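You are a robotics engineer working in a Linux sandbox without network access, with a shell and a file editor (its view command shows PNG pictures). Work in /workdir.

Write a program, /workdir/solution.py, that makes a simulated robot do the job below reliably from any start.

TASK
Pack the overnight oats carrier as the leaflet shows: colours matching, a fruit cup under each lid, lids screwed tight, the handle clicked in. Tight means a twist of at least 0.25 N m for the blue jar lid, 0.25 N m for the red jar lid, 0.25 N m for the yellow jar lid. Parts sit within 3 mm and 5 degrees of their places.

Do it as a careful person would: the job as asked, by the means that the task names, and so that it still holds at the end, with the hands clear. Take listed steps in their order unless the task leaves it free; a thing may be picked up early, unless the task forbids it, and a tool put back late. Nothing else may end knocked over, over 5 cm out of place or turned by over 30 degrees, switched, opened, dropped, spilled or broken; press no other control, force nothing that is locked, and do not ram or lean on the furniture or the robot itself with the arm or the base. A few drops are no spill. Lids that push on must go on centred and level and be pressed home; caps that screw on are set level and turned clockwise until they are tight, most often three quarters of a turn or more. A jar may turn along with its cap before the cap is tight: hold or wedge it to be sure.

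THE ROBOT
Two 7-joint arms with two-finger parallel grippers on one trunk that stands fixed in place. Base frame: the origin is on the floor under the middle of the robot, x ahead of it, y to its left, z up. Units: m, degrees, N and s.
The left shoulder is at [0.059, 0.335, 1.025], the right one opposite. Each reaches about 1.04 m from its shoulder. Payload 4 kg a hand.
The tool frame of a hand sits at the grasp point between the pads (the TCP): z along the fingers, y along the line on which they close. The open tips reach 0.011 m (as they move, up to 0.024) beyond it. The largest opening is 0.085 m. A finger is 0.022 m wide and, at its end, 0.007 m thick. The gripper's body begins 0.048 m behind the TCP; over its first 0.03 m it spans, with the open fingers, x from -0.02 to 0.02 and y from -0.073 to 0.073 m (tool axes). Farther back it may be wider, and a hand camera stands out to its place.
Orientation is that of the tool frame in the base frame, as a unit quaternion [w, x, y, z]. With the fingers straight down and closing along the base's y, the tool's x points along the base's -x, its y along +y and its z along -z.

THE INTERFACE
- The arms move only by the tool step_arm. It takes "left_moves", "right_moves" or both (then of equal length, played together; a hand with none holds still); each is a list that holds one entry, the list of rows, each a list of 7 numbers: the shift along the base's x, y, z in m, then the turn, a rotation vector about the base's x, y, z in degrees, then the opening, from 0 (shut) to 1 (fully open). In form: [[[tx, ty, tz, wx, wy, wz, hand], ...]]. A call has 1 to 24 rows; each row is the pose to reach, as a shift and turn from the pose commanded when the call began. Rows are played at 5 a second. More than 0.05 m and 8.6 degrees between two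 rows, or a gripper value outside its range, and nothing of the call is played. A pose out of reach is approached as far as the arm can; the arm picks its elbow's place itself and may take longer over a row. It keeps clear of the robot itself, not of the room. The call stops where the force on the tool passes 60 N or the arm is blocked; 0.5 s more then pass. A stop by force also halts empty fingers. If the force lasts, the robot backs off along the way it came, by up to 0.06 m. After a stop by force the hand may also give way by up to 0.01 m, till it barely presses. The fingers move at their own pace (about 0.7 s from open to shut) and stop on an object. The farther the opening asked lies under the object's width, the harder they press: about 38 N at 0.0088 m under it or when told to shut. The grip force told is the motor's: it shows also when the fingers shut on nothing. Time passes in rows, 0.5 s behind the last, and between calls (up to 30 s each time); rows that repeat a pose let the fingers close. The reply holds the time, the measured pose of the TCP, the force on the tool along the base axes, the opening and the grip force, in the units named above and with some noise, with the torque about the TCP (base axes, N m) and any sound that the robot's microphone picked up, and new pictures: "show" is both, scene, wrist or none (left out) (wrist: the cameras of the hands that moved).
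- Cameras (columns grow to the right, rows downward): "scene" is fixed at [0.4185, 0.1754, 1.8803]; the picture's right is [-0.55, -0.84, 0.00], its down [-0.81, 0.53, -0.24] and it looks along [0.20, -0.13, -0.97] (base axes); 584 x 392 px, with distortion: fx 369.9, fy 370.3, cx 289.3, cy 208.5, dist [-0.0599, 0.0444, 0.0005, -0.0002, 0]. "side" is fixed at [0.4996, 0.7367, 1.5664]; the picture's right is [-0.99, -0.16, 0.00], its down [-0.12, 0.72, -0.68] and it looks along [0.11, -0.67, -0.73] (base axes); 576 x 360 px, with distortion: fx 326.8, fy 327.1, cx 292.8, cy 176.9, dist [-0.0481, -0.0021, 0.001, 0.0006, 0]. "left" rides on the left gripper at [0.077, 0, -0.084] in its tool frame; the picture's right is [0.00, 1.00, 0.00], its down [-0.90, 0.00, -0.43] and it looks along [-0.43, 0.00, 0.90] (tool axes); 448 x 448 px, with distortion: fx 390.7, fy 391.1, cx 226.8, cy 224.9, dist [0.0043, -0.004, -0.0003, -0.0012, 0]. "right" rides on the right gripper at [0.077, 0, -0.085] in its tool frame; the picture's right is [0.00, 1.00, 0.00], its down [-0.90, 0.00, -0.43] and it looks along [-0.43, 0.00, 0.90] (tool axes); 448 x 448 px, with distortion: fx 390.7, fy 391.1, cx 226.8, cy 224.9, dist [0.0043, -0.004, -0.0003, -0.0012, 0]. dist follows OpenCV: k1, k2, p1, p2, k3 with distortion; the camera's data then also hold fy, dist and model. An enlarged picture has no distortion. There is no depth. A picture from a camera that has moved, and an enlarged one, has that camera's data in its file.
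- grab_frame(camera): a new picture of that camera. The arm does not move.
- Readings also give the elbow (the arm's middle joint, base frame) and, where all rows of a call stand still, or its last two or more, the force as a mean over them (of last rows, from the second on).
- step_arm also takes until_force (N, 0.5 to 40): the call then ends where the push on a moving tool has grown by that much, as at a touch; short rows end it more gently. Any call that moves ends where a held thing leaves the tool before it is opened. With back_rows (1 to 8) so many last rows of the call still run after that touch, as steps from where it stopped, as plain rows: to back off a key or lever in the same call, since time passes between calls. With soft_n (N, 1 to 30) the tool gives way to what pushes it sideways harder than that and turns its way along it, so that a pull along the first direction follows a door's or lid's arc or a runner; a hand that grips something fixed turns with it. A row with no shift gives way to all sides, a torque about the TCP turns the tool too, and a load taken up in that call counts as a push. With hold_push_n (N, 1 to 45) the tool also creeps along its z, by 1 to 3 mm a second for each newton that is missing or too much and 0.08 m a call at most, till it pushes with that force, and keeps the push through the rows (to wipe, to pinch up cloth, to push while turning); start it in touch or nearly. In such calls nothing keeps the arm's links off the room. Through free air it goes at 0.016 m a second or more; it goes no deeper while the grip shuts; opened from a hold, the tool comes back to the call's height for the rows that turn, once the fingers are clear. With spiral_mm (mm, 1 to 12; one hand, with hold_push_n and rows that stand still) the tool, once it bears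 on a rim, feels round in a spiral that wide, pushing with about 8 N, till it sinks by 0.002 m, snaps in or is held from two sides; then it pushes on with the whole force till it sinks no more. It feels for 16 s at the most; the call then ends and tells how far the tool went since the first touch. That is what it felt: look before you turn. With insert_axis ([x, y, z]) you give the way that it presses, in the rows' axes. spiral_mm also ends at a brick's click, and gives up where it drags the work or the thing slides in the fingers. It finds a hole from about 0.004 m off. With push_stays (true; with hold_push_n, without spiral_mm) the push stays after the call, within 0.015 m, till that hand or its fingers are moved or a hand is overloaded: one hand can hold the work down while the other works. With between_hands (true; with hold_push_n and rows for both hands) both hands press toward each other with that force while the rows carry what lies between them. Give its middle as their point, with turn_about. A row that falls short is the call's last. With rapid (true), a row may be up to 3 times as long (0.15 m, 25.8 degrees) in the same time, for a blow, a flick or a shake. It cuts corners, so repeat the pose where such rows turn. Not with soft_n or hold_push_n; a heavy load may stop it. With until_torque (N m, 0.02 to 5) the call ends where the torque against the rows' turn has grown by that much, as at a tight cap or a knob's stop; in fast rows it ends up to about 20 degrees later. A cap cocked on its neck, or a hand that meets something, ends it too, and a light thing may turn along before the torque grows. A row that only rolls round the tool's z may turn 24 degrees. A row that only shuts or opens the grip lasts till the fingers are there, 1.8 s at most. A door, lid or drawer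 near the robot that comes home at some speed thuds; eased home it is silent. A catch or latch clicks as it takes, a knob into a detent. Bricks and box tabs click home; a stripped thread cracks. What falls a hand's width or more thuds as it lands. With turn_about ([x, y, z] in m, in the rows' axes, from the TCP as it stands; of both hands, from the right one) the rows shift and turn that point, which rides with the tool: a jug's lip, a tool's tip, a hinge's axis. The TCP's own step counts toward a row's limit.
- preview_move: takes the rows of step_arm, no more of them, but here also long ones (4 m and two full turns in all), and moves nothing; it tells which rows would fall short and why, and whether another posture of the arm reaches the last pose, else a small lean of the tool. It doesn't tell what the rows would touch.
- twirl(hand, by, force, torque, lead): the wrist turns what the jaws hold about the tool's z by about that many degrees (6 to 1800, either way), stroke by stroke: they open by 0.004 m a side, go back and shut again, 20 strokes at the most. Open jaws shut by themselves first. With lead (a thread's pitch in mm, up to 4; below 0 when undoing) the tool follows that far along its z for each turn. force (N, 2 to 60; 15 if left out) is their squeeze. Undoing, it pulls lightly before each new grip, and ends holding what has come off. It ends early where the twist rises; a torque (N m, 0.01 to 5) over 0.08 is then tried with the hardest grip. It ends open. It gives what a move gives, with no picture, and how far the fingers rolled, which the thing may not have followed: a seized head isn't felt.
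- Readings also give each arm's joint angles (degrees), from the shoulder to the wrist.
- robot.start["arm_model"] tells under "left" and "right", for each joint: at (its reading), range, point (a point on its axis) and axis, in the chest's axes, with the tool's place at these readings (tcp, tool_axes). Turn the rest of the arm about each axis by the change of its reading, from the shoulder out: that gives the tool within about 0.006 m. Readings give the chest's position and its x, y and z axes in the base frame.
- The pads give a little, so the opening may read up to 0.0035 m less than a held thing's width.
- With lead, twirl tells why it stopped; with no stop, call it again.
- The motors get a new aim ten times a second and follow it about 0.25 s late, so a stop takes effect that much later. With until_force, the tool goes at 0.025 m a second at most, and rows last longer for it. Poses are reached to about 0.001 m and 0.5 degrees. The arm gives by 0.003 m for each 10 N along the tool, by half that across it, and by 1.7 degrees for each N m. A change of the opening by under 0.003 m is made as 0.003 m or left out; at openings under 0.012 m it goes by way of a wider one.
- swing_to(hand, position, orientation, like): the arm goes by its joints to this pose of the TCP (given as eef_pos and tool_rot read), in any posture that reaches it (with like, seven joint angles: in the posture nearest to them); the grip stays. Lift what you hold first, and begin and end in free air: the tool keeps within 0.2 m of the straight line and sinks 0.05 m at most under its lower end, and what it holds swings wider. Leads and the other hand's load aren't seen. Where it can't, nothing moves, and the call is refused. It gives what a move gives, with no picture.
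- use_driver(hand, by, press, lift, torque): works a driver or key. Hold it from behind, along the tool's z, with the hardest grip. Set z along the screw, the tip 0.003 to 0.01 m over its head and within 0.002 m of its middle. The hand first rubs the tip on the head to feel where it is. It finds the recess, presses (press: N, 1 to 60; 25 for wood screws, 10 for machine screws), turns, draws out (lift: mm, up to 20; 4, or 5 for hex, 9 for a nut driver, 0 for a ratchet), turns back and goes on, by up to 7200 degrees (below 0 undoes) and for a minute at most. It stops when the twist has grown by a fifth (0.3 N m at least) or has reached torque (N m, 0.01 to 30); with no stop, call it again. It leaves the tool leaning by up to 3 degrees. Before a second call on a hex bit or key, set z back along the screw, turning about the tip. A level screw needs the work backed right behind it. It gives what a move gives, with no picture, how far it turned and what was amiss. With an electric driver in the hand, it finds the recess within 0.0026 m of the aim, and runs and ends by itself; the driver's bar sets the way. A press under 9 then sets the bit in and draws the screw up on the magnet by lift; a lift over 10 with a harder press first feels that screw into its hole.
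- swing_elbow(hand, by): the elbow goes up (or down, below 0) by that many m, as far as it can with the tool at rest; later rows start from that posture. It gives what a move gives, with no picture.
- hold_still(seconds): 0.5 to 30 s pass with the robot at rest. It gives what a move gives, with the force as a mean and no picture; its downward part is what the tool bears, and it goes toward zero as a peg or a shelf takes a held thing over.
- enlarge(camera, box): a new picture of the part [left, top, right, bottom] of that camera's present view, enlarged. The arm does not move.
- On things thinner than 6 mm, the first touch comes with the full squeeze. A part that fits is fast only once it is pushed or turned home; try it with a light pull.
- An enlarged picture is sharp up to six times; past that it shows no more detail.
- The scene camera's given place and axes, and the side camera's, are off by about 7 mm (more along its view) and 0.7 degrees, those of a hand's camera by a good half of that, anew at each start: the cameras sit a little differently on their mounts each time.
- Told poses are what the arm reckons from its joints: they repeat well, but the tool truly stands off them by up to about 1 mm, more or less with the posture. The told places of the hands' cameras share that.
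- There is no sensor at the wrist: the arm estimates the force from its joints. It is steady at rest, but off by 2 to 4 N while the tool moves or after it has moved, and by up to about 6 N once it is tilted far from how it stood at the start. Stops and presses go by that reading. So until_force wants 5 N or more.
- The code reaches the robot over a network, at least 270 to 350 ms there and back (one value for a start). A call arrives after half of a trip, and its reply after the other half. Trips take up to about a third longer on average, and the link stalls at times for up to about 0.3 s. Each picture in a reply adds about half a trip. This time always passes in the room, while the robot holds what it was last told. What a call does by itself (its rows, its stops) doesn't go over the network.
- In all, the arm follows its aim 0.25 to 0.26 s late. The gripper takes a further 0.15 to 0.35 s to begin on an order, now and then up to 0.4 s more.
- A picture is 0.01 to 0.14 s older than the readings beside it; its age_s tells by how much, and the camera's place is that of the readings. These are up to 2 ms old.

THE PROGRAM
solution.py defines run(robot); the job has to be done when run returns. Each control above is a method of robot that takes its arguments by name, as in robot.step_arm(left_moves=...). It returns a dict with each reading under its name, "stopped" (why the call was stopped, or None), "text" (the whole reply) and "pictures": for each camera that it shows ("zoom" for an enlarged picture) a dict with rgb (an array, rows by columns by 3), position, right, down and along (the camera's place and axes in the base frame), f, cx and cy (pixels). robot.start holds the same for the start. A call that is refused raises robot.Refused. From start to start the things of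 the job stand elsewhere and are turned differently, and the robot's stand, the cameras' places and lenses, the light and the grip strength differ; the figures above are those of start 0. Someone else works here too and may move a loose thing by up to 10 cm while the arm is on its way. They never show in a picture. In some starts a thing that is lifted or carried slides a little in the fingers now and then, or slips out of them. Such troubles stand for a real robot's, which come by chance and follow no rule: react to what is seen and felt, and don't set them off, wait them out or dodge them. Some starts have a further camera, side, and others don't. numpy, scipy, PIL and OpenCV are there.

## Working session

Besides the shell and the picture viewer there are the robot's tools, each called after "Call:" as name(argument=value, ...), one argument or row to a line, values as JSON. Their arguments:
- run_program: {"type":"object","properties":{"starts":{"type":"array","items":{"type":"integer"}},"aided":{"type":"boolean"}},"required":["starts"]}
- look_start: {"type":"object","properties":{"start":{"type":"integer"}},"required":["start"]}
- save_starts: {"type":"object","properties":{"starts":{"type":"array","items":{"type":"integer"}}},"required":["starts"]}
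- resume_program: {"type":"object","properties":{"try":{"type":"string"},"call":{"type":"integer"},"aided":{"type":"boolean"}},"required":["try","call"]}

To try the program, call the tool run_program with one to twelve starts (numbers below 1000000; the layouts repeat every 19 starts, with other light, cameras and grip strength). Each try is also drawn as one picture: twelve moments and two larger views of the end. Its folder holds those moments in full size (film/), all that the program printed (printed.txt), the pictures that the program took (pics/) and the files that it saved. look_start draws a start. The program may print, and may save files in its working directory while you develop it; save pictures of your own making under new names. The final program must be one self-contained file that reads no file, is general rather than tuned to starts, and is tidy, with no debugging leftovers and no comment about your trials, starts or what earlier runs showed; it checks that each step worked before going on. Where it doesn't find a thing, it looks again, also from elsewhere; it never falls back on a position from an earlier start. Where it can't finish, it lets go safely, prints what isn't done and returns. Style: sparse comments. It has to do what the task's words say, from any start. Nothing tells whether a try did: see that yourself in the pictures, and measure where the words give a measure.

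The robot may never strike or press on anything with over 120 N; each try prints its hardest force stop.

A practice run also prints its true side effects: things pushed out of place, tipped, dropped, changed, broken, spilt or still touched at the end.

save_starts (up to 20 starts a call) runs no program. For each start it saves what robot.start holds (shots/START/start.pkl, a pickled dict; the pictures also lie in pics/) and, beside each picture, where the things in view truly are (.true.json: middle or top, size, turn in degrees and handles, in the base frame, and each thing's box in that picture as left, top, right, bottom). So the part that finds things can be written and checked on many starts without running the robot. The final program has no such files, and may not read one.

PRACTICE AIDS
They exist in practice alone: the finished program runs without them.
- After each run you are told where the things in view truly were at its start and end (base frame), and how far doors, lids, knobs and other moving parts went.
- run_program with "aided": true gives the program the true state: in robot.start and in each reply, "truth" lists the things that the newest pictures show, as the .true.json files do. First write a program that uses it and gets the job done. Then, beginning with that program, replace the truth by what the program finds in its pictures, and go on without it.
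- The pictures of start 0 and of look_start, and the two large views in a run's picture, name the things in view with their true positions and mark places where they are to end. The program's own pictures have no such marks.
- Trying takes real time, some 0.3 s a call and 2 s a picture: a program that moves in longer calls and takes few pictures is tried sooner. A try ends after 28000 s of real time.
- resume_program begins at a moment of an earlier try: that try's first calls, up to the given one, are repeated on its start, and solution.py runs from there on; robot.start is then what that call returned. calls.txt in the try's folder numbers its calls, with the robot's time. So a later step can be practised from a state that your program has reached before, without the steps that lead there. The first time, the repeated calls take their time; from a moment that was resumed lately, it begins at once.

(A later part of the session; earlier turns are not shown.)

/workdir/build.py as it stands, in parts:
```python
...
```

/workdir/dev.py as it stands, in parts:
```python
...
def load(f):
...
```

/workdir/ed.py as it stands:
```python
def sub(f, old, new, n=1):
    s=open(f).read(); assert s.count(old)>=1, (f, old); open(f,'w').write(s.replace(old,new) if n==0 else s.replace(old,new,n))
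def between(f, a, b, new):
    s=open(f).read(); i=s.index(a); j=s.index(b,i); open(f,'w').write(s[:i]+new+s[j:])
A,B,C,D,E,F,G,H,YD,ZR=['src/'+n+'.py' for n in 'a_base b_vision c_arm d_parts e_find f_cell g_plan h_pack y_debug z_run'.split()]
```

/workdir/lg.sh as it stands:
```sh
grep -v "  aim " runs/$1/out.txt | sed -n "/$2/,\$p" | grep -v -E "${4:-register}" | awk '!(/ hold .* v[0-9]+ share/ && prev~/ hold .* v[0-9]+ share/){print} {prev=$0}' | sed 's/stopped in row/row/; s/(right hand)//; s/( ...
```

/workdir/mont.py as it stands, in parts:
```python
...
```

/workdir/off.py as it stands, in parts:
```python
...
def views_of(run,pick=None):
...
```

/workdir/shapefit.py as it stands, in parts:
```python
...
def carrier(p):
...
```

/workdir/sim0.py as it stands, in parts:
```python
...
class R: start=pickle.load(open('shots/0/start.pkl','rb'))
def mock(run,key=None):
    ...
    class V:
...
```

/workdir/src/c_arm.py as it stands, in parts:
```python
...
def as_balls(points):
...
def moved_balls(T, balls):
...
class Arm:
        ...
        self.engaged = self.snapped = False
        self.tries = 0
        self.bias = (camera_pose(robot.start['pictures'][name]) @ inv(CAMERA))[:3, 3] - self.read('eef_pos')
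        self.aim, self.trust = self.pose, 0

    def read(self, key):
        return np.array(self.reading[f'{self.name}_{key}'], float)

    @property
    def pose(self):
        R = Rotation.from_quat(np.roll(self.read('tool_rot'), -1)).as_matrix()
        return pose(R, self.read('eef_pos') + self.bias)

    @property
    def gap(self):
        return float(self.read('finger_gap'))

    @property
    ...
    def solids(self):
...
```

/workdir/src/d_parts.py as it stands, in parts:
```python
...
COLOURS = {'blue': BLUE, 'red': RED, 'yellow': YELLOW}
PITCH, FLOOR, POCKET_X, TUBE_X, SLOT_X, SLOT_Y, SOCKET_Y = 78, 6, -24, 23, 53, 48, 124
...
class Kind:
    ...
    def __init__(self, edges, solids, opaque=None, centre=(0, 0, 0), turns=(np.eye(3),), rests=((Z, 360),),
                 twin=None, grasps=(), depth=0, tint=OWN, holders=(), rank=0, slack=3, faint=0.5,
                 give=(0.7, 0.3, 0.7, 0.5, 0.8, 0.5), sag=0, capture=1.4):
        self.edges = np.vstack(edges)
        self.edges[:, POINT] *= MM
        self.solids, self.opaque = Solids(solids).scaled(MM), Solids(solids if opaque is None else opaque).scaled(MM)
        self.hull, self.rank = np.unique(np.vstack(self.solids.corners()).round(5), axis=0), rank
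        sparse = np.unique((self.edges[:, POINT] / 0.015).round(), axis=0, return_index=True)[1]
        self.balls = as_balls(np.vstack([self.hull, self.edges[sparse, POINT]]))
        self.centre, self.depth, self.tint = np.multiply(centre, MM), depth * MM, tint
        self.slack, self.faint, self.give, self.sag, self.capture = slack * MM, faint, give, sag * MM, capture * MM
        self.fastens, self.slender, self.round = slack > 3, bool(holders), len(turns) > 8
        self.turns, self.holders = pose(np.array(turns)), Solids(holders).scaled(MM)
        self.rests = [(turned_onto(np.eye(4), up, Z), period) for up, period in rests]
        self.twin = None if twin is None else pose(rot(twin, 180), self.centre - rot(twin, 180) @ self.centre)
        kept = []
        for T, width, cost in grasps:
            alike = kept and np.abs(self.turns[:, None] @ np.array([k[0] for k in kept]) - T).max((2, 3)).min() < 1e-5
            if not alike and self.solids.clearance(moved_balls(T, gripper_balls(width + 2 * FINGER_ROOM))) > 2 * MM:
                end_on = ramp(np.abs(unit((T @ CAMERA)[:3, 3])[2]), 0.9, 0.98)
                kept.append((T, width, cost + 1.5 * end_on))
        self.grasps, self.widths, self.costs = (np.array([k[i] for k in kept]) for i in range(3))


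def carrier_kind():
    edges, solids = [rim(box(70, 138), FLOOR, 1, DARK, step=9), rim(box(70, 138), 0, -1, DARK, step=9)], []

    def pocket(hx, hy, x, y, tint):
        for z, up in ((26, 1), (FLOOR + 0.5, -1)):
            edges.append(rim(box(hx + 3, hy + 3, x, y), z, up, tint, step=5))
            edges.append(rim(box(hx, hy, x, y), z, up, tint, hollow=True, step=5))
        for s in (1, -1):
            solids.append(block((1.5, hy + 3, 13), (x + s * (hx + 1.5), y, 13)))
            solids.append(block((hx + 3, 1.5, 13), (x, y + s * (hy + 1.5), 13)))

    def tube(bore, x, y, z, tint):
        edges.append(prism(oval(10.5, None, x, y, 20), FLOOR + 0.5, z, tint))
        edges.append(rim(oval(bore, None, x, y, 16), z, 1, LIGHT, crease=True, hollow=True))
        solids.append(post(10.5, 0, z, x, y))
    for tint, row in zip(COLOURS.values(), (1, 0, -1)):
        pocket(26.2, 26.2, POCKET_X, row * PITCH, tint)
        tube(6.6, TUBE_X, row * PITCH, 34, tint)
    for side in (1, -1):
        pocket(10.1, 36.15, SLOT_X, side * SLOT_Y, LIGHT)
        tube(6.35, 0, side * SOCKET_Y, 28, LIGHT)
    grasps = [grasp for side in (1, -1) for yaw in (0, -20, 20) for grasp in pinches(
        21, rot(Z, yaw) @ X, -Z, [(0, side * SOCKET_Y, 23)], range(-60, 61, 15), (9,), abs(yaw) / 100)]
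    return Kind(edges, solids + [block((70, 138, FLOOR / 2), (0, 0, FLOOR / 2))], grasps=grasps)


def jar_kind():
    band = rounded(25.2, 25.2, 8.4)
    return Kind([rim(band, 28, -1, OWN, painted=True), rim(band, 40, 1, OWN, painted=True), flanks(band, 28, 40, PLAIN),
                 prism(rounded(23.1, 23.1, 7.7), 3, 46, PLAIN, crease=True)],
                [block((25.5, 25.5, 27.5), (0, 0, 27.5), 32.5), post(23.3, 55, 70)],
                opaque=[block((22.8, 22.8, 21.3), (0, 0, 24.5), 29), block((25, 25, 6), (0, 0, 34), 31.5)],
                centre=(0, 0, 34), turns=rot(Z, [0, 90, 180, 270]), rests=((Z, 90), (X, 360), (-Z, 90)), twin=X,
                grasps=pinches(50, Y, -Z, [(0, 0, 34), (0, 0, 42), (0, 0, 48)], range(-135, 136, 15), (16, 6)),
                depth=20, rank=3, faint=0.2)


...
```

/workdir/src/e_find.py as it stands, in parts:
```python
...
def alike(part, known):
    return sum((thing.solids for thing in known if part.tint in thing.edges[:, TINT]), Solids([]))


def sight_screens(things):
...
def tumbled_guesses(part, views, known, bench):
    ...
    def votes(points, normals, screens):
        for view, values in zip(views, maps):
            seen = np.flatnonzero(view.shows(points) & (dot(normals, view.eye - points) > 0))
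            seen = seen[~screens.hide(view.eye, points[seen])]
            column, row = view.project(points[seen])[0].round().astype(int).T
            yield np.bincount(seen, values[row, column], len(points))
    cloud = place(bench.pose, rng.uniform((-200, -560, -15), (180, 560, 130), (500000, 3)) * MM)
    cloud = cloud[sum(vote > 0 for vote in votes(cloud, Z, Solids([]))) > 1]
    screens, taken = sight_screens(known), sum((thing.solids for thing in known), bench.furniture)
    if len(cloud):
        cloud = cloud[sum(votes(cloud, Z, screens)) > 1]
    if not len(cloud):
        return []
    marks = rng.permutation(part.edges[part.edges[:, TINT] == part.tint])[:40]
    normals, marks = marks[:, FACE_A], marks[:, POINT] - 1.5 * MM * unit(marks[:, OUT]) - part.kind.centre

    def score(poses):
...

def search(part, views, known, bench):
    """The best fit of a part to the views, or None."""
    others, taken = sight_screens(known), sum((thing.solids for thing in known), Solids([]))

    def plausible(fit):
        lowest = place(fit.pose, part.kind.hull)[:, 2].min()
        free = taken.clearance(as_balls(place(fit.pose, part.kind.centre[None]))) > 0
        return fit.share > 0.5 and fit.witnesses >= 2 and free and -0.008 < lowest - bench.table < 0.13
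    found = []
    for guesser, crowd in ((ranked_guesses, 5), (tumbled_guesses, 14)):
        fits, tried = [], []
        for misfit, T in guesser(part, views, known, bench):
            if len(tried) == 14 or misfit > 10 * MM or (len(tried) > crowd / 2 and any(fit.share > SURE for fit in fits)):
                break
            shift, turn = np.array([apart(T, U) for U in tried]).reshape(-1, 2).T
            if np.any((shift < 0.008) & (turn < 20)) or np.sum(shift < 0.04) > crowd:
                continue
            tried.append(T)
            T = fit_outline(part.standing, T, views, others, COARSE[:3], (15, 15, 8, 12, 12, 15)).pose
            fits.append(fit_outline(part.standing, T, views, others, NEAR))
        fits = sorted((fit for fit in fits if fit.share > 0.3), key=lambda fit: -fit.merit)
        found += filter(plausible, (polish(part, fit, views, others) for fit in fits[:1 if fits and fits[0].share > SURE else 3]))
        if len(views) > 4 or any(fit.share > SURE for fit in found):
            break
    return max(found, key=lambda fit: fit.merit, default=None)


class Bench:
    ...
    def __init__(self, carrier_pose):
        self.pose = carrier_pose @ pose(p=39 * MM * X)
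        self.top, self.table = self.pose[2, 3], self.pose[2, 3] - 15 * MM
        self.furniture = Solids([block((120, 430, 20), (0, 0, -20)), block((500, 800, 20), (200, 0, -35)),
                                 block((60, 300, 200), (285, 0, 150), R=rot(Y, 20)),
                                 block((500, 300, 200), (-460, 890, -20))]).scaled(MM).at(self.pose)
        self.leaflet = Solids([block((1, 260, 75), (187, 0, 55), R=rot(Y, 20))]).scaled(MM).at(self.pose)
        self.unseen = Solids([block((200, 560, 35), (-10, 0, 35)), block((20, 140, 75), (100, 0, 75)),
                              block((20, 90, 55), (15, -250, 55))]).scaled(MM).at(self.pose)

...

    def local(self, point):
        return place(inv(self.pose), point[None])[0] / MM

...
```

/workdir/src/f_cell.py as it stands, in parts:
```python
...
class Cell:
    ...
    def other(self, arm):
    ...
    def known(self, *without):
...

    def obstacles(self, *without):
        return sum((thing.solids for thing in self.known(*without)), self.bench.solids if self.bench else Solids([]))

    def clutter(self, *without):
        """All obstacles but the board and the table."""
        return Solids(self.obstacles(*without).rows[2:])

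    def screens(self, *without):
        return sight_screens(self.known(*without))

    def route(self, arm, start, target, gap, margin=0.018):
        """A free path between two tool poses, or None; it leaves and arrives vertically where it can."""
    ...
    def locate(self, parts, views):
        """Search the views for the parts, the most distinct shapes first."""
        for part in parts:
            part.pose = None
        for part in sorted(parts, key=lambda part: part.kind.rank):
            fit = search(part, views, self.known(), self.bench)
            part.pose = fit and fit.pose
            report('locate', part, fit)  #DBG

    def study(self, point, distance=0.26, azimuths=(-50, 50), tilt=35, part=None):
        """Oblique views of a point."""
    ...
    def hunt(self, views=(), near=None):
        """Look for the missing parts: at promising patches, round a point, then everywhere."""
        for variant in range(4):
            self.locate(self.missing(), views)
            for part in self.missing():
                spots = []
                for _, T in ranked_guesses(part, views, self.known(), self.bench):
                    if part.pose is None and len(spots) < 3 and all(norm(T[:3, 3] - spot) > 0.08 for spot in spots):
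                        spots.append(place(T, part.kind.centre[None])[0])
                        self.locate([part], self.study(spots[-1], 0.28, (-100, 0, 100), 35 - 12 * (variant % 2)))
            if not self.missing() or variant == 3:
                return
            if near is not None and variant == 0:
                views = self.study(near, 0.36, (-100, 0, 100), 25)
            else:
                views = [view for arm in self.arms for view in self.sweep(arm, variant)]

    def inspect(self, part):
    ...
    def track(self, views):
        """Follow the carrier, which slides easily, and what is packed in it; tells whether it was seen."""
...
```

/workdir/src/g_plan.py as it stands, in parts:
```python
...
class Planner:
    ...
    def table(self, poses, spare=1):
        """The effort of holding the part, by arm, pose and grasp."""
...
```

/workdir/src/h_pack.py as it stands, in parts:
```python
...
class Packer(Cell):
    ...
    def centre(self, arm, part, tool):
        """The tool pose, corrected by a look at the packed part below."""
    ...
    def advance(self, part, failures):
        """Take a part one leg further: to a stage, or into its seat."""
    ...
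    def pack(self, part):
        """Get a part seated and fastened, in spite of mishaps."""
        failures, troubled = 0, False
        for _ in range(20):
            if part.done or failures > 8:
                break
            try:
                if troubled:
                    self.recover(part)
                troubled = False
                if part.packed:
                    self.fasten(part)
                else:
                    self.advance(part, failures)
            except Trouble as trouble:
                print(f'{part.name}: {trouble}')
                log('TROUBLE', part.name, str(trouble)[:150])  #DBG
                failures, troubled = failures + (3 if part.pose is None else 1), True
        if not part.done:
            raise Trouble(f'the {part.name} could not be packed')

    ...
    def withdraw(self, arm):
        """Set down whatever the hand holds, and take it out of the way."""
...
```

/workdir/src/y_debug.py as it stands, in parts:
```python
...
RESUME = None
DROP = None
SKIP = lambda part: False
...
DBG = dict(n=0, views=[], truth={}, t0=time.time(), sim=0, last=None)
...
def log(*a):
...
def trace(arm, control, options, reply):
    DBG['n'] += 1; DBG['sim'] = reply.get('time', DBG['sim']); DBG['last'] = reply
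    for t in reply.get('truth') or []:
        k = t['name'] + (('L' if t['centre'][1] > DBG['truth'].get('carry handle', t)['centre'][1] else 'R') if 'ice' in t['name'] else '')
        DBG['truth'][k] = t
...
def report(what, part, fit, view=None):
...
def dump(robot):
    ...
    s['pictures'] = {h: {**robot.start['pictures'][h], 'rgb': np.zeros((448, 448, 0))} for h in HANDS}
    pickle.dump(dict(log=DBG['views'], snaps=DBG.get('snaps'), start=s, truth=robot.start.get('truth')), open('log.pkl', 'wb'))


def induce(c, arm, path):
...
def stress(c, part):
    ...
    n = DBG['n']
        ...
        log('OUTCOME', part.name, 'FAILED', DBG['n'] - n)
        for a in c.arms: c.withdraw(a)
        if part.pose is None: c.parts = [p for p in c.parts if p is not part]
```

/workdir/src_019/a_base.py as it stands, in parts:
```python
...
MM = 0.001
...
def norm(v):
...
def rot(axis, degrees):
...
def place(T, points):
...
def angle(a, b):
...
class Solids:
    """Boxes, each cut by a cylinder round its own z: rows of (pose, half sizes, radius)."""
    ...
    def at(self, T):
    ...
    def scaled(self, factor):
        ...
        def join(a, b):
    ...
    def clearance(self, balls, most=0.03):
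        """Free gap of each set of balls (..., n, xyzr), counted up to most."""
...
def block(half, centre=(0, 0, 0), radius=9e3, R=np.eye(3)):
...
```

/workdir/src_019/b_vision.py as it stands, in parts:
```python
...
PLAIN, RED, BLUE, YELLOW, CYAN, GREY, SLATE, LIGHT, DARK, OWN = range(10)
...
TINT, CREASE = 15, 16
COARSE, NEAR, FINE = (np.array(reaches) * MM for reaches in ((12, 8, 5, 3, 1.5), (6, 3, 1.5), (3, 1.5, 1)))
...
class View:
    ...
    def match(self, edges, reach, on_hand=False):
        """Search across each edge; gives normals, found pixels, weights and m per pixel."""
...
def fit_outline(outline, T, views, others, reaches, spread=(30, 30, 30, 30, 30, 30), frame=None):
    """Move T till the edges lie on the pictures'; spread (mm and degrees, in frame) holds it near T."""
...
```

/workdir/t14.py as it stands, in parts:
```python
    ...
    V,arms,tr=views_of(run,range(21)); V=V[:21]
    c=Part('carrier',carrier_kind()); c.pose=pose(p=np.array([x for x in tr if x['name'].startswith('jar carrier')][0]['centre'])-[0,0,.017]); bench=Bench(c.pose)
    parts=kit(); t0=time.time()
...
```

```bash
cd /workdir && cat off.py t22.py vc.py; cat > t27.py <<'E'
import pickle,re,sys,numpy as np
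np.set_printoptions(suppress=True,precision=1)
key={'jar':'oats','pack':'ice'}
for r in sys.argv[1:]:
    D=pickle.load(open(f'runs/{r}/log.pkl','rb')); L=open(f'runs/{r}/out.txt').read().split('\n'); V=D['log']
    for i,l in enumerate(L):
        m=re.match(r'\[(\d+) .*?\] INDUCED (.*?) [\d.]+ (\[.*\])',l)
        if not m: continue
        n,name=int(m[1]),m[2]; w=name.split(); k=key.get(w[-1],w[-1]); pre={'blue':'blue','red':'rasp','yellow':'banana'}[w[0]] if k=='cup' else '' if k in('ice','handle') else w[0]
        vs=[j for j,v in enumerate(V) if n<v['call']<n+60]
        tr=[(j,t) for j in vs for t in V[j]['truth'] or [] if k in t['name'] and t['name'].startswith(pre)]
        loc=[x for x in L[i:] if f'locate {name}' in x][:1]; oc=[x for x in L[i:] if 'OUTCOME' in x][:1]
        print(r[-2:],n,name,m[3],'views',vs[:3],'snap',max(s for s in D['snaps'] if s<=n),'truth',tr and (tr[0][0],np.array(tr[0][1]['centre'])*1000,tr[0][1]['tilt']),'|',loc and re.sub(r'.*locate \w+ \w+','',loc[0])[:70],'|',oc and ' '.join(oc[0].split()[-2:]))
E
python3 t27.py 019_start57 019_start63 019_start68 019_start60 | grep -E "FAILED|NOT F|ok 1[0-9][0-9]"
```

```text
import pickle,sys,glob,time,json
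exec(''.join(l for f in sorted(glob.glob('src/[a-e]*.py')) for l in open(f) if '#DBG' not in l))
from mont import mont
np.set_printoptions(suppress=True,linewidth=200,precision=2)
class FA:
    def __init__(s): s.mount=np.eye(4); s.cast=np.zeros(2)
def views_of(run,pick=None):
    D=pickle.load(open(f'runs/{run}/log.pkl','rb')); arms={h:FA() for h in HANDS}; V=[]
    for l in D['log']: arms[l['hand']].mount=l['mount']
    for i,l in enumerate(D['log']):
        if pick is not None and i not in pick: V.append(None); continue
        pic=dict(l['pic'])
        if isinstance(pic['rgb'],bytes): pic['rgb']=cv2.imdecode(np.frombuffer(pic['rgb'],np.uint8),1)
        a=arms[l['hand']]; a.pose=l['tool']; a.gap=l['gap']; v=View(pic,a); v.log=l; v.hand=l['hand']; v.index=i; V.append(v)
    return V,arms,D['truth']
def draw(v,items,others=Solids([]),k=2,mask=False):
    im=cv2.resize(v.rgb.astype(np.uint8),None,fx=k,fy=k,interpolation=cv2.INTER_CUBIC)
    if mask: cv2.drawContours(im,[c*k for c in cv2.findContours(1-v.clear,cv2.RETR_LIST,cv2.CHAIN_APPROX_NONE)[0]],-1,(0,255,255),1)
    for sh,T in items:
        e=v.visible(sh,T,sum((o.opaque.at(U) for o,U in items if o is not sh),others))
        if len(e):
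            n,f,w,s=v.match(e,.0015,sh.on_hand); p=v.project(e[:,POINT])[0]
            for a,b,c in zip(p,f,w): cv2.circle(im,tuple(((a+.5)*k).astype(int)),1,(0,255,0) if c>0 and norm(a-b)*s<.0006+.9*s else (255,0,255),-1)
    return im
def crop(v,c,r=.06,im=None,size=220,k=1):
    px,d=v.project(np.array([c],float)); px=px[0]; h=v.f*r/d[0]
    if d[0]<.03 or not(0<px[0]<v.size[0] and 0<px[1]<v.size[1]): return None
    im=v.rgb.astype(np.uint8) if im is None else im
    s=size/(2*h*k); M=np.array([[s,0,size/2-s*px[0]*k],[0,s,size/2-s*px[1]*k]])
    return cv2.warpAffine(im,M,(size,size),flags=cv2.INTER_CUBIC if s>1 else cv2.INTER_AREA)
def truth_of(p,tr):
    key={'jar':'oats','pack':'ice'}.get(p.name.split()[-1],p.name.split()[-1]); c=p.name.split()[0]
    c={'blue':'blue','red':'rasp','yellow':'banana'}[c] if key=='cup' else '' if key in('ice','handle') else c
    L=[t for t in tr if key in t['name'] and t['name'].startswith(c)]
    return min(L,key=lambda t:norm(t['centre']-p.middle) if p.pose is not None else 0) if L else None
def box_centre(p):
    h=p.kind.hull; return place(p.pose,((h.min(0)+h.max(0))/2)[None])[0]
"tumbled search on logged views: t22.py run name snapcall i,j,k"
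exec(open('sim0.py').read())
import off,time
run,name=sys.argv[1:3]
c=mock(run,int(sys.argv[3])); part=[p for p in c.parts if p.name==name][0]
ims=[]
for grp in sys.argv[4:]:
    idx=[int(i) for i in grp.split(',')]; V=[v for v in off.views_of(run,idx)[0] if v]
    for t in V[-1].log['truth'] or []: DBG['truth'][t['name']]=t
    part.pose=None; t=time.time(); fit=search(part,V,c.known(),c.bench); print(grp,'t',round(time.time()-t,1),end=' '); report('s',part,fit)
"vc.py cols size radius x y z run:i,j ; crops round a point"
from off import *
ims=[];lab=[]; size=int(sys.argv[2]); r=float(sys.argv[3]); c=[float(x) for x in sys.argv[4:7]]
for a in sys.argv[7:]:
    run,idx=a.split(':'); idx=[int(i) for i in idx.split(',')]
    V,arms,tr=views_of(run,idx)
    for i in idx:
        m=crop(V[i],c,r,None,size)
        if m is not None: ims.append(m); lab.append(f'{run} v{i}')
mont(ims,'v/a.png',int(sys.argv[1]),1,lab)
57 58 blue jar [686.81 111.   849.1 ] views [25, 26, 27] snap 45 truth (25, array([687., 169., 779.]), 89) |  NOT FOUND | ok 40
57 107 red jar [628.39 412.62 901.69] views [41, 42, 43] snap 92 truth (41, array([-116.,  996.,   25.]), 89) |  NOT FOUND | FAILED 343
57 443 yellow jar [559.99  85.87 907.35] views [192, 193, 194] snap 429 truth (192, array([552.,  92., 771.]), 79) |  NOT FOUND | ok 43
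57 486 blue cup [664.7   53.41 878.22] views [205, 206, 207] snap 472 truth (205, array([862., 144., 753.]), 180) |  NOT FOUND | FAILED 298
57 785 yellow cup [659.4    5.36 892.88] views [299, 300, 301] snap 771 truth (299, array([635., -52., 773.]), 180) |  NOT FOUND | FAILED 421
57 1206 blue lid [ 695.99 -204.51  905.51] views [492, 493, 494] snap 1193 truth (492, array([ 693., -211.,  772.]), 7) |  NOT FOUND | ok 70
57 1277 yellow lid [ 655.69 -301.49  906.69] views [511, 512, 513] snap 1263 truth (511, array([ 652., -298.,  768.]), 0) |  NOT FOUND | ok 70
57 1347 left ice pack [704.19  33.84 913.97] views [530, 531, 532] snap 1333 truth (530, array([ 773., -372.,  783.]), 0) |  pack NOT FOUND | ok 77
57 1422 right ice pack [ 752.23 -274.87  912.11] views [553, 554, 555] snap 1410 truth (553, array([ 784., -277.,  763.]), 90) |  pack NOT FOUND | ok 75
57 1497 blue spoon [693.11 -50.44 946.76] views [576, 577, 578] snap 1485 truth (576, array([631., -59., 792.]), 92) |  NOT FOUND | ok 102
57 1599 red spoon [688.93 -89.89 946.7 ] views [606, 607, 608] snap 1587 truth (606, array([689., -90., 812.]), 0) |  NOT FOUND | FAILED 404
57 2004 yellow spoon [ 688.27 -149.7   946.98] views [790, 791, 792] snap 1992 truth (790, array([ 689., -149.,  812.]), 0) |  NOT FOUND | ok 191
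57 2195 handle [ 799.76  -50.97 1022.2 ] views [851, 852, 853] snap 2183 truth (851, array([821., -21., 760.]), 98) |  FOUND | FAILED 53
63 58 blue jar [764.56 188.09 878.75] views [25, 26, 27] snap 45 truth (25, array([765., 188., 789.]), 0) |  NOT FOUND | ok 38
63 96 red jar [628.04 151.87 918.6 ] views [38, 39, 40] snap 83 truth (38, array([586., 204., 779.]), 89) |  NOT FOUND | ok 59
63 155 yellow jar [667.79 170.88 918.86] views [56, 57, 58] snap 142 truth (56, array([667., 171., 789.]), 0) |  NOT FOUND | ok 39
63 193 blue cup [663.76 108.35 878.05] views [69, 70, 71] snap 181 truth (69, array([859., 161., 753.]), 180) |  NOT FOUND | FAILED 53
63 261 red cup [619.16 262.6  858.69] views [95, 96, 97] snap 246 truth (95, array([675., 356., 767.]), 0) |  NOT FOUND | ok 52
63 301 yellow cup [656.2   38.61 893.52] views [108, 109, 110] snap 287 truth (108, array([679.,  43., 782.]), 90) |  NOT FOUND | FAILED 331
63 633 blue lid [633.77  48.35 893.59] views [259, 260, 261] snap 619 truth (259, array([650.,  52., 827.]), 57) |  NOT FOUND | FAILED 398
63 1031 red lid [632.68 -72.14 885.73] views [443, 444, 445] snap 1018 truth (443, array([-1068.,  1047.,    29.]), 90) |  NOT FOUND | FAILED 307
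63 1338 yellow lid [ 716.34 -173.1   906.07] views [582, 583, 584] snap 1326 truth (582, array([ 736., -117.,  774.]), 169) |  NOT FOUND | ok 88
63 1429 left ice pack [715.78  48.85 904.34] views [606, 607, 608] snap 1414 truth (606, array([ 684., -423.,  783.]), 0) |  pack NOT FOUND | ok 27
63 1455 right ice pack [ 700.65 -225.24  962.29] views [615, 616, 617] snap 1441 truth (615, array([ 740., -222.,  783.]), 0) |  pack NOT FOUND | ok 57
63 1510 blue spoon [694.9  -18.32 947.07] views [633, 634, 635] snap 1498 truth (633, array([695., -18., 812.]), 0) |  NOT FOUND | ok 39
63 1550 red spoon [ 706.49 -209.82  948.03] views [646, 647, 648] snap 1537 truth (646, array([ 684., -174.,  762.]), 88) |  NOT FOUND | FAILED 283
63 1833 yellow spoon [ 698.11 -128.82  947.22] views [728, 729, 730] snap 1821 truth (728, array([ 698., -128.,  812.]), 0) |  NOT FOUND | ok 38
63 1871 handle [ 722.02   -0.41 1021.29] views [741, 742, 743] snap 1859 truth (741, array([756.,  20., 783.]), 106) |  FOUND | FAILED 32
68 59 blue jar [624.65 342.47 879.27] views [25, 26, 27] snap 45 truth (25, array([624., 343., 789.]), 0) |  NOT FOUND | ok 40
68 98 red jar [637.73  50.01 864.02] views [38, 39, 40] snap 85 truth (38, array([637.,  50., 795.]), 0) |  NOT FOUND | FAILED 121
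68 312 blue cup [683.45 374.16 861.63] views [105, 106, 107] snap 299 truth (105, array([684., 380., 767.]), 0) |  NOT FOUND | ok 38
68 351 blue lid [640.49 -50.77 884.73] views [118, 119, 120] snap 337 truth (118, array([637., -17., 790.]), 89) |  NOT FOUND | FAILED 51
68 403 left ice pack [749.   211.04 913.41] views [134, 135, 136] snap 391 truth (134, array([ 797., -138.,  783.]), 0) |  pack NOT FOUND | ok 37
68 497 red spoon [696.85 -71.47 946.85] views [147, 148, 149] snap 485 truth (147, array([718., -20., 782.]), 108) |  NOT FOUND | FAILED 49
68 577 handle [ 780.16   49.65 1022.04] views [163, 164, 165] snap 565 truth (163, array([805.,  24., 763.]), 102) |  FOUND | FAILED 140
60 59 blue jar [632.93 257.94 919.05] views [25, 26, 27] snap 45 truth (25, array([627., 194., 805.]), 90) |  NOT FOUND | FAILED 398
60 457 red jar [613.43 293.66 918.32] views [209, 210, 211] snap 444 truth (209, array([548., 252., 771.]), 105) |  NOT FOUND | FAILED 158
60 619 yellow jar [630.49 401.05 823.09] views [262, 263, 264] snap 605 truth (262, array([614., 398., 779.]), 89) |  NOT FOUND | FAILED 27
60 694 right ice pack [ 755.28 -311.7   819.29] views [277, 278, 279] snap 681 truth (277, array([ 765., -290.,  763.]), 90) |  pack NOT FOUND | FAILED 98
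60 863 blue spoon [717.76 124.5  946.79] views [324, 325, 326] snap 850 truth (324, array([627., -65., 760.]), 90) |   share 0.93 n 89 w 2 [627.6 -64.1 758.3] tilt 95.2 yaw 34.0 err [ 0.6 | FAILED 83
60 881 red spoon [716.67 -88.77 946.21] views [329, 330, 331] snap 869 truth (329, array([ 772., -103.,  760.]), 90) |  NOT FOUND | FAILED 120
60 1030 yellow spoon [716.98 -24.6  884.65] views [367, 368, 369] snap 1017 truth (367, array([717., -26., 806.]), 1) |  NOT FOUND | FAILED 100
```

```bash
cd /workdir && python3 - <<'E'
from ed import *
sub(D,"give=(0.7, 0.3, 0.7, 0.5, 0.8, 0.5), sag=0, capture=1.4):","give=(0.7, 0.3, 0.7, 0.5, 0.8, 0.5), sag=0, capture=1.4, paint=None):")
sub(D,"        self.hull, self.rank =","        self.paint = {key: Solids(rows).scaled(MM) for key, rows in (paint or {OWN: solids}).items()}\n        self.hull, self.rank =")
sub(D,"""    for tint, row in zip(COLOURS.values(), (1, 0, -1)):
        pocket(26.2, 26.2, POCKET_X, row * PITCH, tint)
        tube(6.6, TUBE_X, row * PITCH, 34, tint)
""","""    paint = {}
    for tint, row in zip(COLOURS.values(), (1, 0, -1)):
        pocket(26.2, 26.2, POCKET_X, row * PITCH, tint)
        tube(6.6, TUBE_X, row * PITCH, 34, tint)
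        paint[tint] = solids[-5:]
""")
sub(D,"(0, 0, FLOOR / 2))], grasps=grasps)","(0, 0, FLOOR / 2))], grasps=grasps, paint=paint)")
sub(D,"depth=20, rank=3, faint=0.2)","depth=20, rank=3, faint=0.2, paint={OWN: [block((25.5, 25.5, 6), (0, 0, 34), 32.5)]})")
sub(D,'''    @property
    def done(self):''','''    def paint(self, tint):
        """The solids of it that have this tint."""
        return self.kind.paint.get(OWN if tint == self.tint else tint, Solids([])).at(self.pose)

    @property
    def done(self):''')
sub(E,"    return sum((thing.solids for thing in known if part.tint in thing.edges[:, TINT]), Solids([]))","    return sum((thing.paint(part.tint) for thing in known), Solids([]))")
E
python3 build.py
(for a in "019_start57 'yellow cup' 771 299,300,301" "019_start57 'red spoon' 1587 606,607,608" "019_start57 'yellow spoon' 1992 790,791,792" "019_start63 'yellow cup' 287 108,109,110"  ; do eval python3 t22.py $a; done > /tmp/a.txt 2>&1 & 
for a in "019_start63 'blue lid' 619 259,260,261" "019_start68 'red jar' 85 38,39,40" "019_start68 'blue lid' 337 118,119,120" "019_start68 'red spoon' 485 147,148,149" "019_start60 'blue jar' 45 25,26,27" ; do eval python3 t22.py $a; done > /tmp/b.txt 2>&1; wait); cat /tmp/a.txt /tmp/b.txt
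```

```text
1989 lines
299,300,301 t 5.7 [771 0s 7] s yellow cup  share 0.70 n 138 w 3 [634.7 -51.5 773.5] tilt 180.0 yaw -17.3 err [-0.3  0.5  0.5] 180
606,607,608 t 4.7 [1587 0s 5] s red spoon NOT FOUND
790,791,792 t 4.7 [1992 0s 5] s yellow spoon  share 0.66 n 104 w 3 [ 688.4 -148.7  810.5] tilt 0.0 yaw 2.9 err [-0.6  0.3 -1.5] 0
108,109,110 t 5.9 [287 0s 6] s yellow cup  share 0.72 n 184 w 3 [680.1  42.3 782.9] tilt 91.0 yaw -143.4 err [ 1.1 -0.7  0.9] 90
259,260,261 t 5.1 [619 0s 6] s blue lid  share 0.88 n 208 w 3 [651.5  51.4 827. ] tilt 57.4 yaw 175.3 err [ 1.5 -0.6 -0. ] 57
38,39,40 t 1.0 [85 0s 2] s red jar  share 0.71 n 139 w 2 [639.2  55.  789.9] tilt 163.5 yaw 91.9 err [ 2.2  5.  -5.1] 0
118,119,120 t 0.3 [337 0s 1] s blue lid NOT FOUND
147,148,149 t 3.5 [485 0s 4] s red spoon NOT FOUND
25,26,27 t 0.3 [45 0s 1] s blue jar  share 0.91 n 240 w 3 [627.7 194.3 805.5] tilt 90.0 yaw -179.9 err [0.7 0.3 0.5] 90
```

```bash
cd /workdir && python3 vc.py 3 300 .08 .689 -.09 .81 019_start57:606,607,608 && cp v/a.png v/a1.png && python3 vc.py 3 300 .08 .637 -.017 .79 019_start68:118,119,120 && cp v/a.png v/a2.png && python3 vc.py 3 300 .08 .718 -.02 .782 019_start68:147,148,149 && cp v/a.png v/a3.png; python3 -c "
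import cv2,numpy as np
L=[cv2.imread(f'v/a{i}.png') for i in (1,2,3)]; print([l.shape for l in L]); w=max(l.shape[1] for l in L)
cv2.imwrite('v/a.png',np.vstack([np.pad(l,((0,0),(0,w-l.shape[1]),(0,0))) for l in L]))"; ./lg.sh 019_start68 "INDUCED blue lid" 14; ./lg.sh 019_start68 "INDUCED red spoon" 14
```

```text
[(300, 900, 3), (300, 900, 3), (300, 900, 3)]
351 INDUCED blue lid 0.66 [640.49 -50.77 884.73]
351 TROUBLE blue lid induced: the held thing left the tool
353 locate blue lid NOT FOUND
354 right {} F [-1.5 1. -0.4] T [-0.38 -0.31 -0.07] gap 85.3 right hand out of reach, approached as far as the arm can: row 2 (row 2: joint 1 at its e
354 TROUBLE blue lid the right arm was stopped: fell short
356 right {} F [-1.2 1.3 -0.4] T [-0.33 -0.24 -0.11] gap 85.3 right hand out of reach, approached as far as the arm can: row 2 (row 2: joint 1 at its 
356 SNAP pack blue lid
356 locate blue lid NOT FOUND
371 right {} F [-0.5 0. -0.1] T [-0.18 0. -0.01] gap 85.3 right hand out of reach, approached as far as the arm can: row 13 (row 13: joint 1 at its en
371 TROUBLE blue lid the right arm was stopped: fell short
373 SNAP pack blue lid
373 locate blue lid NOT FOUND
388 right {} F [-0.5 0.5 -0.6] T [-0.25 0.01 -0.17] gap 85.3 right hand out of reach, approached as far as the arm can: row 13 (row 13: joint 1 at its
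388 TROUBLE blue lid the right arm was stopped: fell short
497 INDUCED red spoon 0.73 [696.85 -71.47 946.85]
497 TROUBLE red spoon induced: the held thing left the tool
499 right {} F [-0.7 1.9 -0.6] T [-0.22 0.03 -0.1 ] gap 12.7 right hand out of reach, approached as far as the arm can: row 2 (row 2: joint 1 at its e
499 locate red spoon NOT FOUND
500 right {} F [0. 1.4 0. ] T [-0.06 0.11 -0.09] gap 85.3 right hand out of reach, approached as far as the arm can: row 1 (row 1: joint 1 at its end 
500 TROUBLE red spoon the right arm was stopped: fell short
502 right {} F [-0.3 1.8 -0.7] T [-0.17 0.1 -0.05] gap 85.3 right hand out of reach, approached as far as the arm can: row 2 (row 2: joint 1 at its en
502 SNAP pack red spoon
502 locate red spoon NOT FOUND
517 right {} F [ 0.1 -0.4 -0.5] T [-0.26 -0.1 -0.07] gap 85.3 right hand out of reach, approached as far as the arm can: row 13 (row 13: joint 1 at it
517 TROUBLE red spoon the right arm was stopped: fell short
519 SNAP pack red spoon
519 locate red spoon NOT FOUND
534 right {} F [-0.1 0.1 -0.6] T [-0.13 0.04 0.01] gap 85.3 right hand out of reach, approached as far as the arm can: row 13 (row 13: joint 1 at its 
```

View /workdir/v/a.png

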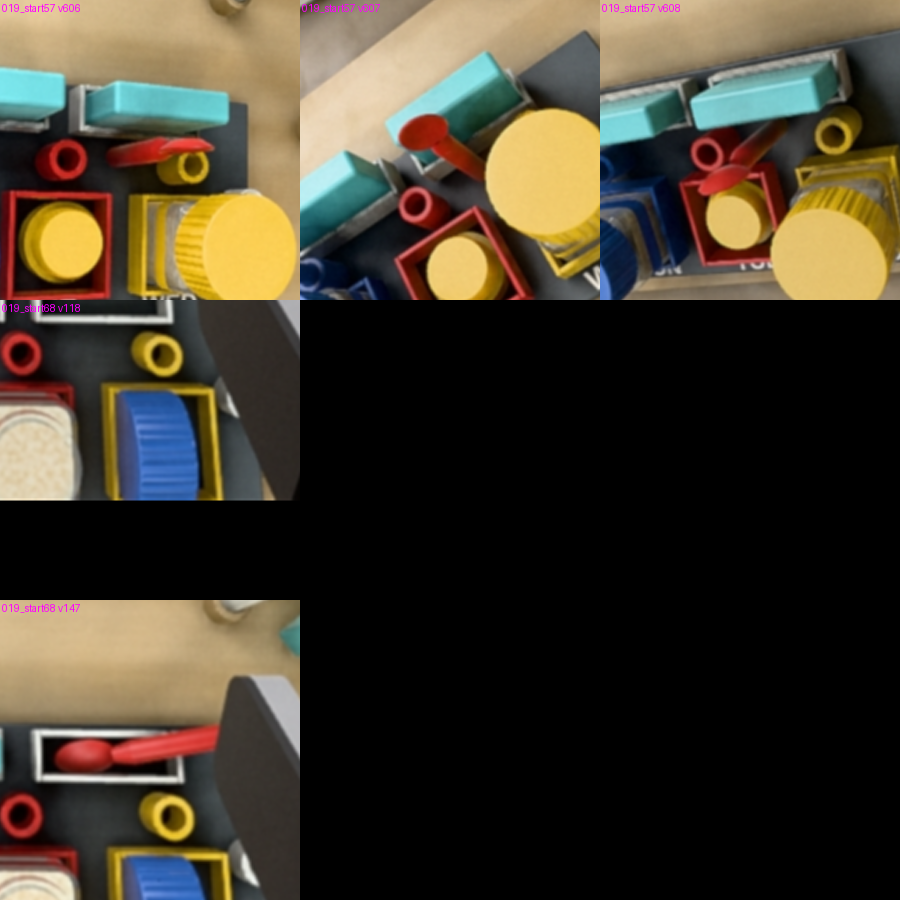

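```bash
cd /workdir && cat > t28.py <<'E'
exec(open('sim0.py').read())
import off,time
c=mock('019_start57',1587); part=[p for p in c.parts if p.name=='red spoon'][0]
V=[v for v in off.views_of('019_start57',[606,607,608])[0] if v]
for t in V[-1].log['truth'] or []: DBG['truth'][t['name']]=t
part.pose=None; print(c.carrier.pose[:3,3],DBG['truth']['jar carrier']['centre']); print(c.track([]) , fit_outline(c.carrier,c.carrier.pose,V,c.screens(c.carrier),FINE).share)
f=fit_outline(part.standing,pose(p=(.689,-.09,.76)),V,c.screens(),NEAR); report('true',part,f)
for g in (ranked_guesses,tumbled_guesses):
  for m,T in g(part,V,c.known(),c.bench)[:8]:
    T0=T;T = fit_outline(part.standing, T, V[:3], c.screens(), COARSE[:3], (15, 15, 8, 12, 12, 15)).pose
    report(f'g {m/MM:.1f} {T0[:3,3]/MM} {angle(T0[:3,2],Z):.0f}',part,fit_outline(part.standing,T,V[:3],c.screens(),NEAR))
E
python3 t28.py
```

```text
[ 0.66 -0.05  0.75] [0.662, -0.052, 0.771]
False 0.7201546640889318
[1587 0s 1] true red spoon  share 0.65 n 75 w 2 [688.6 -90.6 810.9] tilt 0.6 yaw 0.5 err [-0.4 -0.6 -1.1] 0
[1587 0s 1] g 1.0 [684.1  -90.   753.91] 0 red spoon  share 0.58 n 63 w 2 [687.9 -90.1 811. ] tilt 2.0 yaw 167.9 err [-1.1 -0.1 -1. ] 0
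[1587 0s 1] g 1.3 [683.7  -89.37 753.91] 0 red spoon  share 0.53 n 61 w 2 [687.3 -90.8 810.8] tilt 4.0 yaw -179.1 err [-1.7 -0.8 -1.2] 0
[1587 0s 1] g 1.4 [684.82 -90.48 753.91] 0 red spoon  share 0.58 n 63 w 2 [687.9 -90.1 811. ] tilt 2.0 yaw 167.8 err [-1.1 -0.1 -1. ] 0
[1587 0s 1] g 1.8 [683.75 -88.7  753.91] 0 red spoon  share 0.52 n 62 w 2 [687.3 -90.7 810.8] tilt 4.0 yaw -178.4 err [-1.7 -0.7 -1.2] 0
[1587 0s 1] g 2.1 [684.1  -88.24 753.91] 0 red spoon  share 0.48 n 54 w 2 [687.5 -90.3 804.6] tilt 3.7 yaw -153.4 err [-1.5 -0.3 -7.4] 0
[1587 0s 1] g 2.2 [685.57 -90.57 753.91] 0 red spoon  share 0.58 n 63 w 2 [687.9 -90.1 811. ] tilt 2.0 yaw 167.8 err [-1.1 -0.1 -1. ] 0
[1587 0s 1] g 2.4 [684.6  -88.17 753.91] 0 red spoon  share 0.46 n 51 w 2 [687.4 -90.1 805.5] tilt 3.7 yaw -152.7 err [-1.6 -0.1 -6.5] 0
[1587 0s 1] g 2.5 [686.87 -90.05 753.91] 0 red spoon  share 0.65 n 75 w 2 [688.6 -90.6 810.8] tilt 0.7 yaw -0.2 err [-0.4 -0.6 -1.2] 0
[1587 0s 4] g 0.0 [687.92 -90.63 851.84] 178 red spoon  share 0.79 n 31 w 2 [688.4 -90.3 784.3] tilt 178.6 yaw 100.4 err [ -0.6  -0.3 -27.7] 0
[1587 0s 4] g 0.0 [686.4  -89.76 867.23] 179 red spoon  share 0.54 n 45 w 2 [688.3 -91.2 814.2] tilt 176.5 yaw 173.6 err [-0.7 -1.2  2.2] 0
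[1587 0s 4] g 0.0 [688.09 -98.75 853.68] 170 red spoon  share 0.52 n 46 w 2 [690.  -90.3 808.3] tilt 174.1 yaw -92.3 err [ 1.  -0.3 -3.7] 0
[1587 0s 4] g 0.0 [689.48 -92.27 851.89] 176 red spoon  share 0.52 n 37 w 2 [688.3 -90.7 800. ] tilt 178.4 yaw -111.5 err [ -0.7  -0.7 -12. ] 0
[1587 0s 4] g 0.0 [680.38 -92.9  875.1 ] 170 red spoon  share 0.53 n 47 w 2 [688.9 -91.4 812.7] tilt 173.8 yaw -168.5 err [-0.1 -1.4  0.7] 0
[1587 0s 4] g 0.0 [687.94 -86.37 769.63] 6 red spoon  share 0.33 n 45 w 1 [687.5 -89.9 830.4] tilt 10.5 yaw -64.6 err [-1.5  0.1 18.4] 0
[1587 0s 4] g 0.0 [693.37 -80.31 854.87] 164 red spoon  share 0.54 n 45 w 2 [690.2 -90.2 807.8] tilt 174.1 yaw 62.8 err [ 1.2 -0.2 -4.2] 0
[1587 0s 4] g 0.0 [685.44 -88.92 861.99] 177 red spoon  share 0.53 n 43 w 2 [690.3 -90.  806.7] tilt 173.6 yaw 67.1 err [ 1.3 -0.  -5.3] 0
```

```bash
cd /workdir && cat >> t28.py <<'E'
print('----')
_p=polish
def polish(part,fit,*a):
    f=_p(part,fit,*a); report('before',part,fit); report('  after',part,f); return f
report('s',part,search(part,V,c.known(),c.bench))
E
python3 t28.py | sed -n '/----/,$p'
```

```text
----
[1587 0s 5] before red spoon  share 0.65 n 75 w 2 [688.6 -90.6 810.8] tilt 0.7 yaw -0.2 err [-0.4 -0.6 -1.2] 0
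[1587 0s 5]   after red spoon  share 0.65 n 75 w 2 [688.6 -90.5 811.4] tilt 0.0 yaw 2.6 err [-0.4 -0.5 -0.6] 0
[1587 0s 5] before red spoon  share 0.65 n 75 w 2 [688.5 -90.6 811.1] tilt 0.5 yaw 1.1 err [-0.5 -0.6 -0.9] 0
[1587 0s 5]   after red spoon  share 0.66 n 76 w 2 [688.6 -90.5 811.4] tilt 0.0 yaw 2.7 err [-0.4 -0.5 -0.6] 0
[1587 0s 5] before red spoon  share 0.58 n 63 w 2 [687.9 -90.1 811. ] tilt 2.0 yaw 167.9 err [-1.1 -0.1 -1. ] 0
[1587 0s 5]   after red spoon  share 0.66 n 76 w 2 [688.6 -90.5 811.4] tilt 0.0 yaw 2.6 err [-0.4 -0.5 -0.6] 0
[1587 0s 8] before red spoon  share 0.79 n 31 w 2 [688.4 -90.3 784.3] tilt 178.6 yaw 100.4 err [ -0.6  -0.3 -27.7] 0
[1587 0s 8]   after red spoon  share 0.86 n 32 w 2 [688.5 -90.6 781.5] tilt 180.0 yaw 103.6 err [ -0.5  -0.6 -30.5] 0
[1587 0s 8] s red spoon NOT FOUND
```

```bash
cd /workdir && python3 - <<'E'
from ed import *
between(E,'def search(','    for guesser, crowd','''def search(part, views, known, bench, seats=()):
    """The best fit of a part to the views, or None; it may also have dropped into one of the seats."""
    others, taken = sight_screens(known), sum((thing.solids for thing in known), Solids([]))

    def seen(fit):
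        return fit.share > 0.5 and fit.witnesses >= 2

    def plausible(fit):
        hull = moved_balls(fit.pose, part.kind.balls)
        free = taken.clearance(as_balls(place(fit.pose, part.kind.centre[None]))) > 0
        return seen(fit) and free and bench.ground.clearance(hull) > -8 * MM and hull[:, 2].min() < bench.table + 0.13
    seated = (fit_outline(part.standing, T, views, others, NEAR, (2, 2, 3, 2, 2, 10)) for T in seats)
    found = [polish(part, fit, views, others) for fit in seated if seen(fit)]
''')
between(E,'        self.furniture = Solids([block((120','        self.leaflet','''        self.ground = Solids([block((120, 430, 20), (0, 0, -20)), block((500, 800, 50), (200, 0, -65))]).scaled(MM).at(self.pose)
        self.furniture = Solids([block((60, 300, 200), (285, 0, 150), R=rot(Y, 20)),
                                 block((500, 300, 200), (-460, 890, -20))]).scaled(MM).at(self.pose)
''')
between(E,'''    @property
    def solids(self):
        return self.furniture''','    def local(','')
sub(E,"sum((thing.solids for thing in known), bench.furniture)","sum((thing.solids for thing in known), bench.ground + bench.furniture)")
between(F,'    def obstacles(','    def screens(','''    def clutter(self, *without):
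        """All that stands on the table."""
        return sum((thing.solids for thing in self.known(*without)), self.bench.furniture + self.bench.unseen)

    def obstacles(self, *without):
        return self.bench.ground + self.clutter(*without) if self.bench else Solids([])

''')
sub(F,"            fit = search(part, views, self.known(), self.bench)\n","""            seats = [self.carrier.pose @ other.seat for other in self.parts if other.kind is part.kind and not other.packed]
            fit = search(part, views, self.known(), self.bench, seats)
""")
sub(F,"""                views = self.study(near, 0.36, (-100, 0, 100), 25)
""","""                views = self.study(near, 0.36, (-100, 0, 100), 25)
                if norm(near - self.carrier.middle) < 0.15:
                    self.track(views)
""")
sub('t22.py',"fit=search(part,V,c.known(),c.bench)","fit=search(part,V,c.known(),c.bench,[c.carrier.pose@o.seat for o in c.parts if o.kind is part.kind and not o.packed])")
sub(YD,"        if part.pose is None: c.parts = [p for p in c.parts if p is not part]\n","        if part.pose is None: raise\n")
E
grep -n "bench.solids\|\.solids if" src/*.py; python3 build.py; python3 t22.py 019_start68 'red jar' 85 38,39,40; python3 t22.py 019_start63 'blue lid' 619 259,260,261 | tail -1; sed -n '/^def induce/,/^def stress/p' src/y_debug.py
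```

```text
1992 lines
38,39,40 t 0.9 [85 0s 1] s red jar  share 0.80 n 174 w 3 [637.9  50.3 795.1] tilt 0.0 yaw 0.2 err [0.9 0.3 0.1] 0
259,260,261 t 4.4 [619 0s 5] s blue lid  share 0.88 n 208 w 3 [651.5  51.4 827. ] tilt 57.4 yaw 175.3 err [ 1.5 -0.6 -0. ] 57
def induce(c, arm, path):
    if not (DROP and arm.load and DROP(arm.load)) or arm.load.name in DBG.setdefault('dropped', []): return
    DBG['dropped'].append(arm.load.name)
    way = np.r_[0, np.cumsum(norm(np.diff(path[:, :3, 3], axis=0)))]
    u = np.random.default_rng(int(c.carrier.pose[0, 3] * 1e8) + DBG['n']).uniform(.25, .97)
    arm.follow(path[:max(2, np.searchsorted(way, u * way[-1]))], .03)
    arm.grip(arm.gap + 7 * MM); arm.load.pose = arm.pose @ arm.hold
    log('INDUCED', arm.load.name, round(u, 2), arm.load.middle / MM)
    raise Trouble('induced: the held thing left the tool')
def stress(c, part):
```

```bash
cd /workdir && python3 - <<'E'
from ed import *
sub(YD,"DROP = None","DROP = lambda part: part.name == 'handle' or DBG['rng'].uniform() < 0.33")
between(YD,"def induce(","    way = np.r_","""def induce(c, arm, path):
    DBG.setdefault('rng', np.random.default_rng(int(c.carrier.pose[0, 3] * 1e8) if arm.load else 0)) if arm.load else None
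    if not (DROP and arm.load) or arm.load.name in DBG.setdefault('dropped', []): return
    DBG['dropped'].append(arm.load.name)
    if not DROP(arm.load): return
""")
sub(YD,".uniform(.25, .97)",".uniform(.1, .9)")
sub(YD,"way[-1]))], .03)","way[-1]))], .015)")
between(YD,"def stress(","        for a in c.arms: c.withdraw(a)","""class Enough(Exception): pass
def stress(c, part):
    if part.base and not part.base.packed: return
    n = DBG['n']; DBG['limit'] = n + 170
    try: c.pack(part); log('OUTCOME', part.name, 'ok', DBG['n'] - n); DBG['limit'] = 1e9
    except (Trouble, Enough) as e:
        log('OUTCOME', part.name, 'FAILED', DBG['n'] - n); DBG['limit'] = 1e9
""")
sub(YD,"        if part.pose is None: raise\n","        if part.pose is None: part.pose = pose(p=(0, 2, 0)); part.packed = False; DBG.setdefault('lost', []).append(part)\n")
sub(YD,"    DBG['n'] += 1;","    if DBG['n'] > DBG.get('limit', 1e9): raise Enough()\n    if arm: DBG.setdefault('j', []).append([arm.side, *arm.read('joint angles')])\n    DBG['n'] += 1;")
sub(YD,"truth=robot.start.get('truth'))","truth=robot.start.get('truth'), joints=DBG.get('j'))")
sub(H,"        for _ in range(20):\n            if part.done","        for turn in range(20):\n            if part.done")
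sub(H,"self.advance(part, failures)\n","self.advance(part, failures + turn // 5)\n")
E
python3 build.py; tail -22 src/y_debug.py
```

```text
1997 lines
def induce(c, arm, path):
    DBG.setdefault('rng', np.random.default_rng(int(c.carrier.pose[0, 3] * 1e8) if arm.load else 0)) if arm.load else None
    if not (DROP and arm.load) or arm.load.name in DBG.setdefault('dropped', []): return
    DBG['dropped'].append(arm.load.name)
    if not DROP(arm.load): return
    way = np.r_[0, np.cumsum(norm(np.diff(path[:, :3, 3], axis=0)))]
    u = np.random.default_rng(int(c.carrier.pose[0, 3] * 1e8) + DBG['n']).uniform(.1, .9)
    arm.follow(path[:max(2, np.searchsorted(way, u * way[-1]))], .015)
    arm.grip(arm.gap + 7 * MM); arm.load.pose = arm.pose @ arm.hold
    log('INDUCED', arm.load.name, round(u, 2), arm.load.middle / MM)
    raise Trouble('induced: the held thing left the tool')
class Enough(Exception): pass
def stress(c, part):
    if part.base and not part.base.packed: return
    n = DBG['n']; DBG['limit'] = n + 170
    try: c.pack(part); log('OUTCOME', part.name, 'ok', DBG['n'] - n); DBG['limit'] = 1e9
    except (Trouble, Enough) as e:
        log('OUTCOME', part.name, 'FAILED', DBG['n'] - n); DBG['limit'] = 1e9
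        for a in c.arms: c.withdraw(a)
        if part.pose is None: part.pose = pose(p=(0, 2, 0)); part.packed = False; DBG.setdefault('lost', []).append(part)
```

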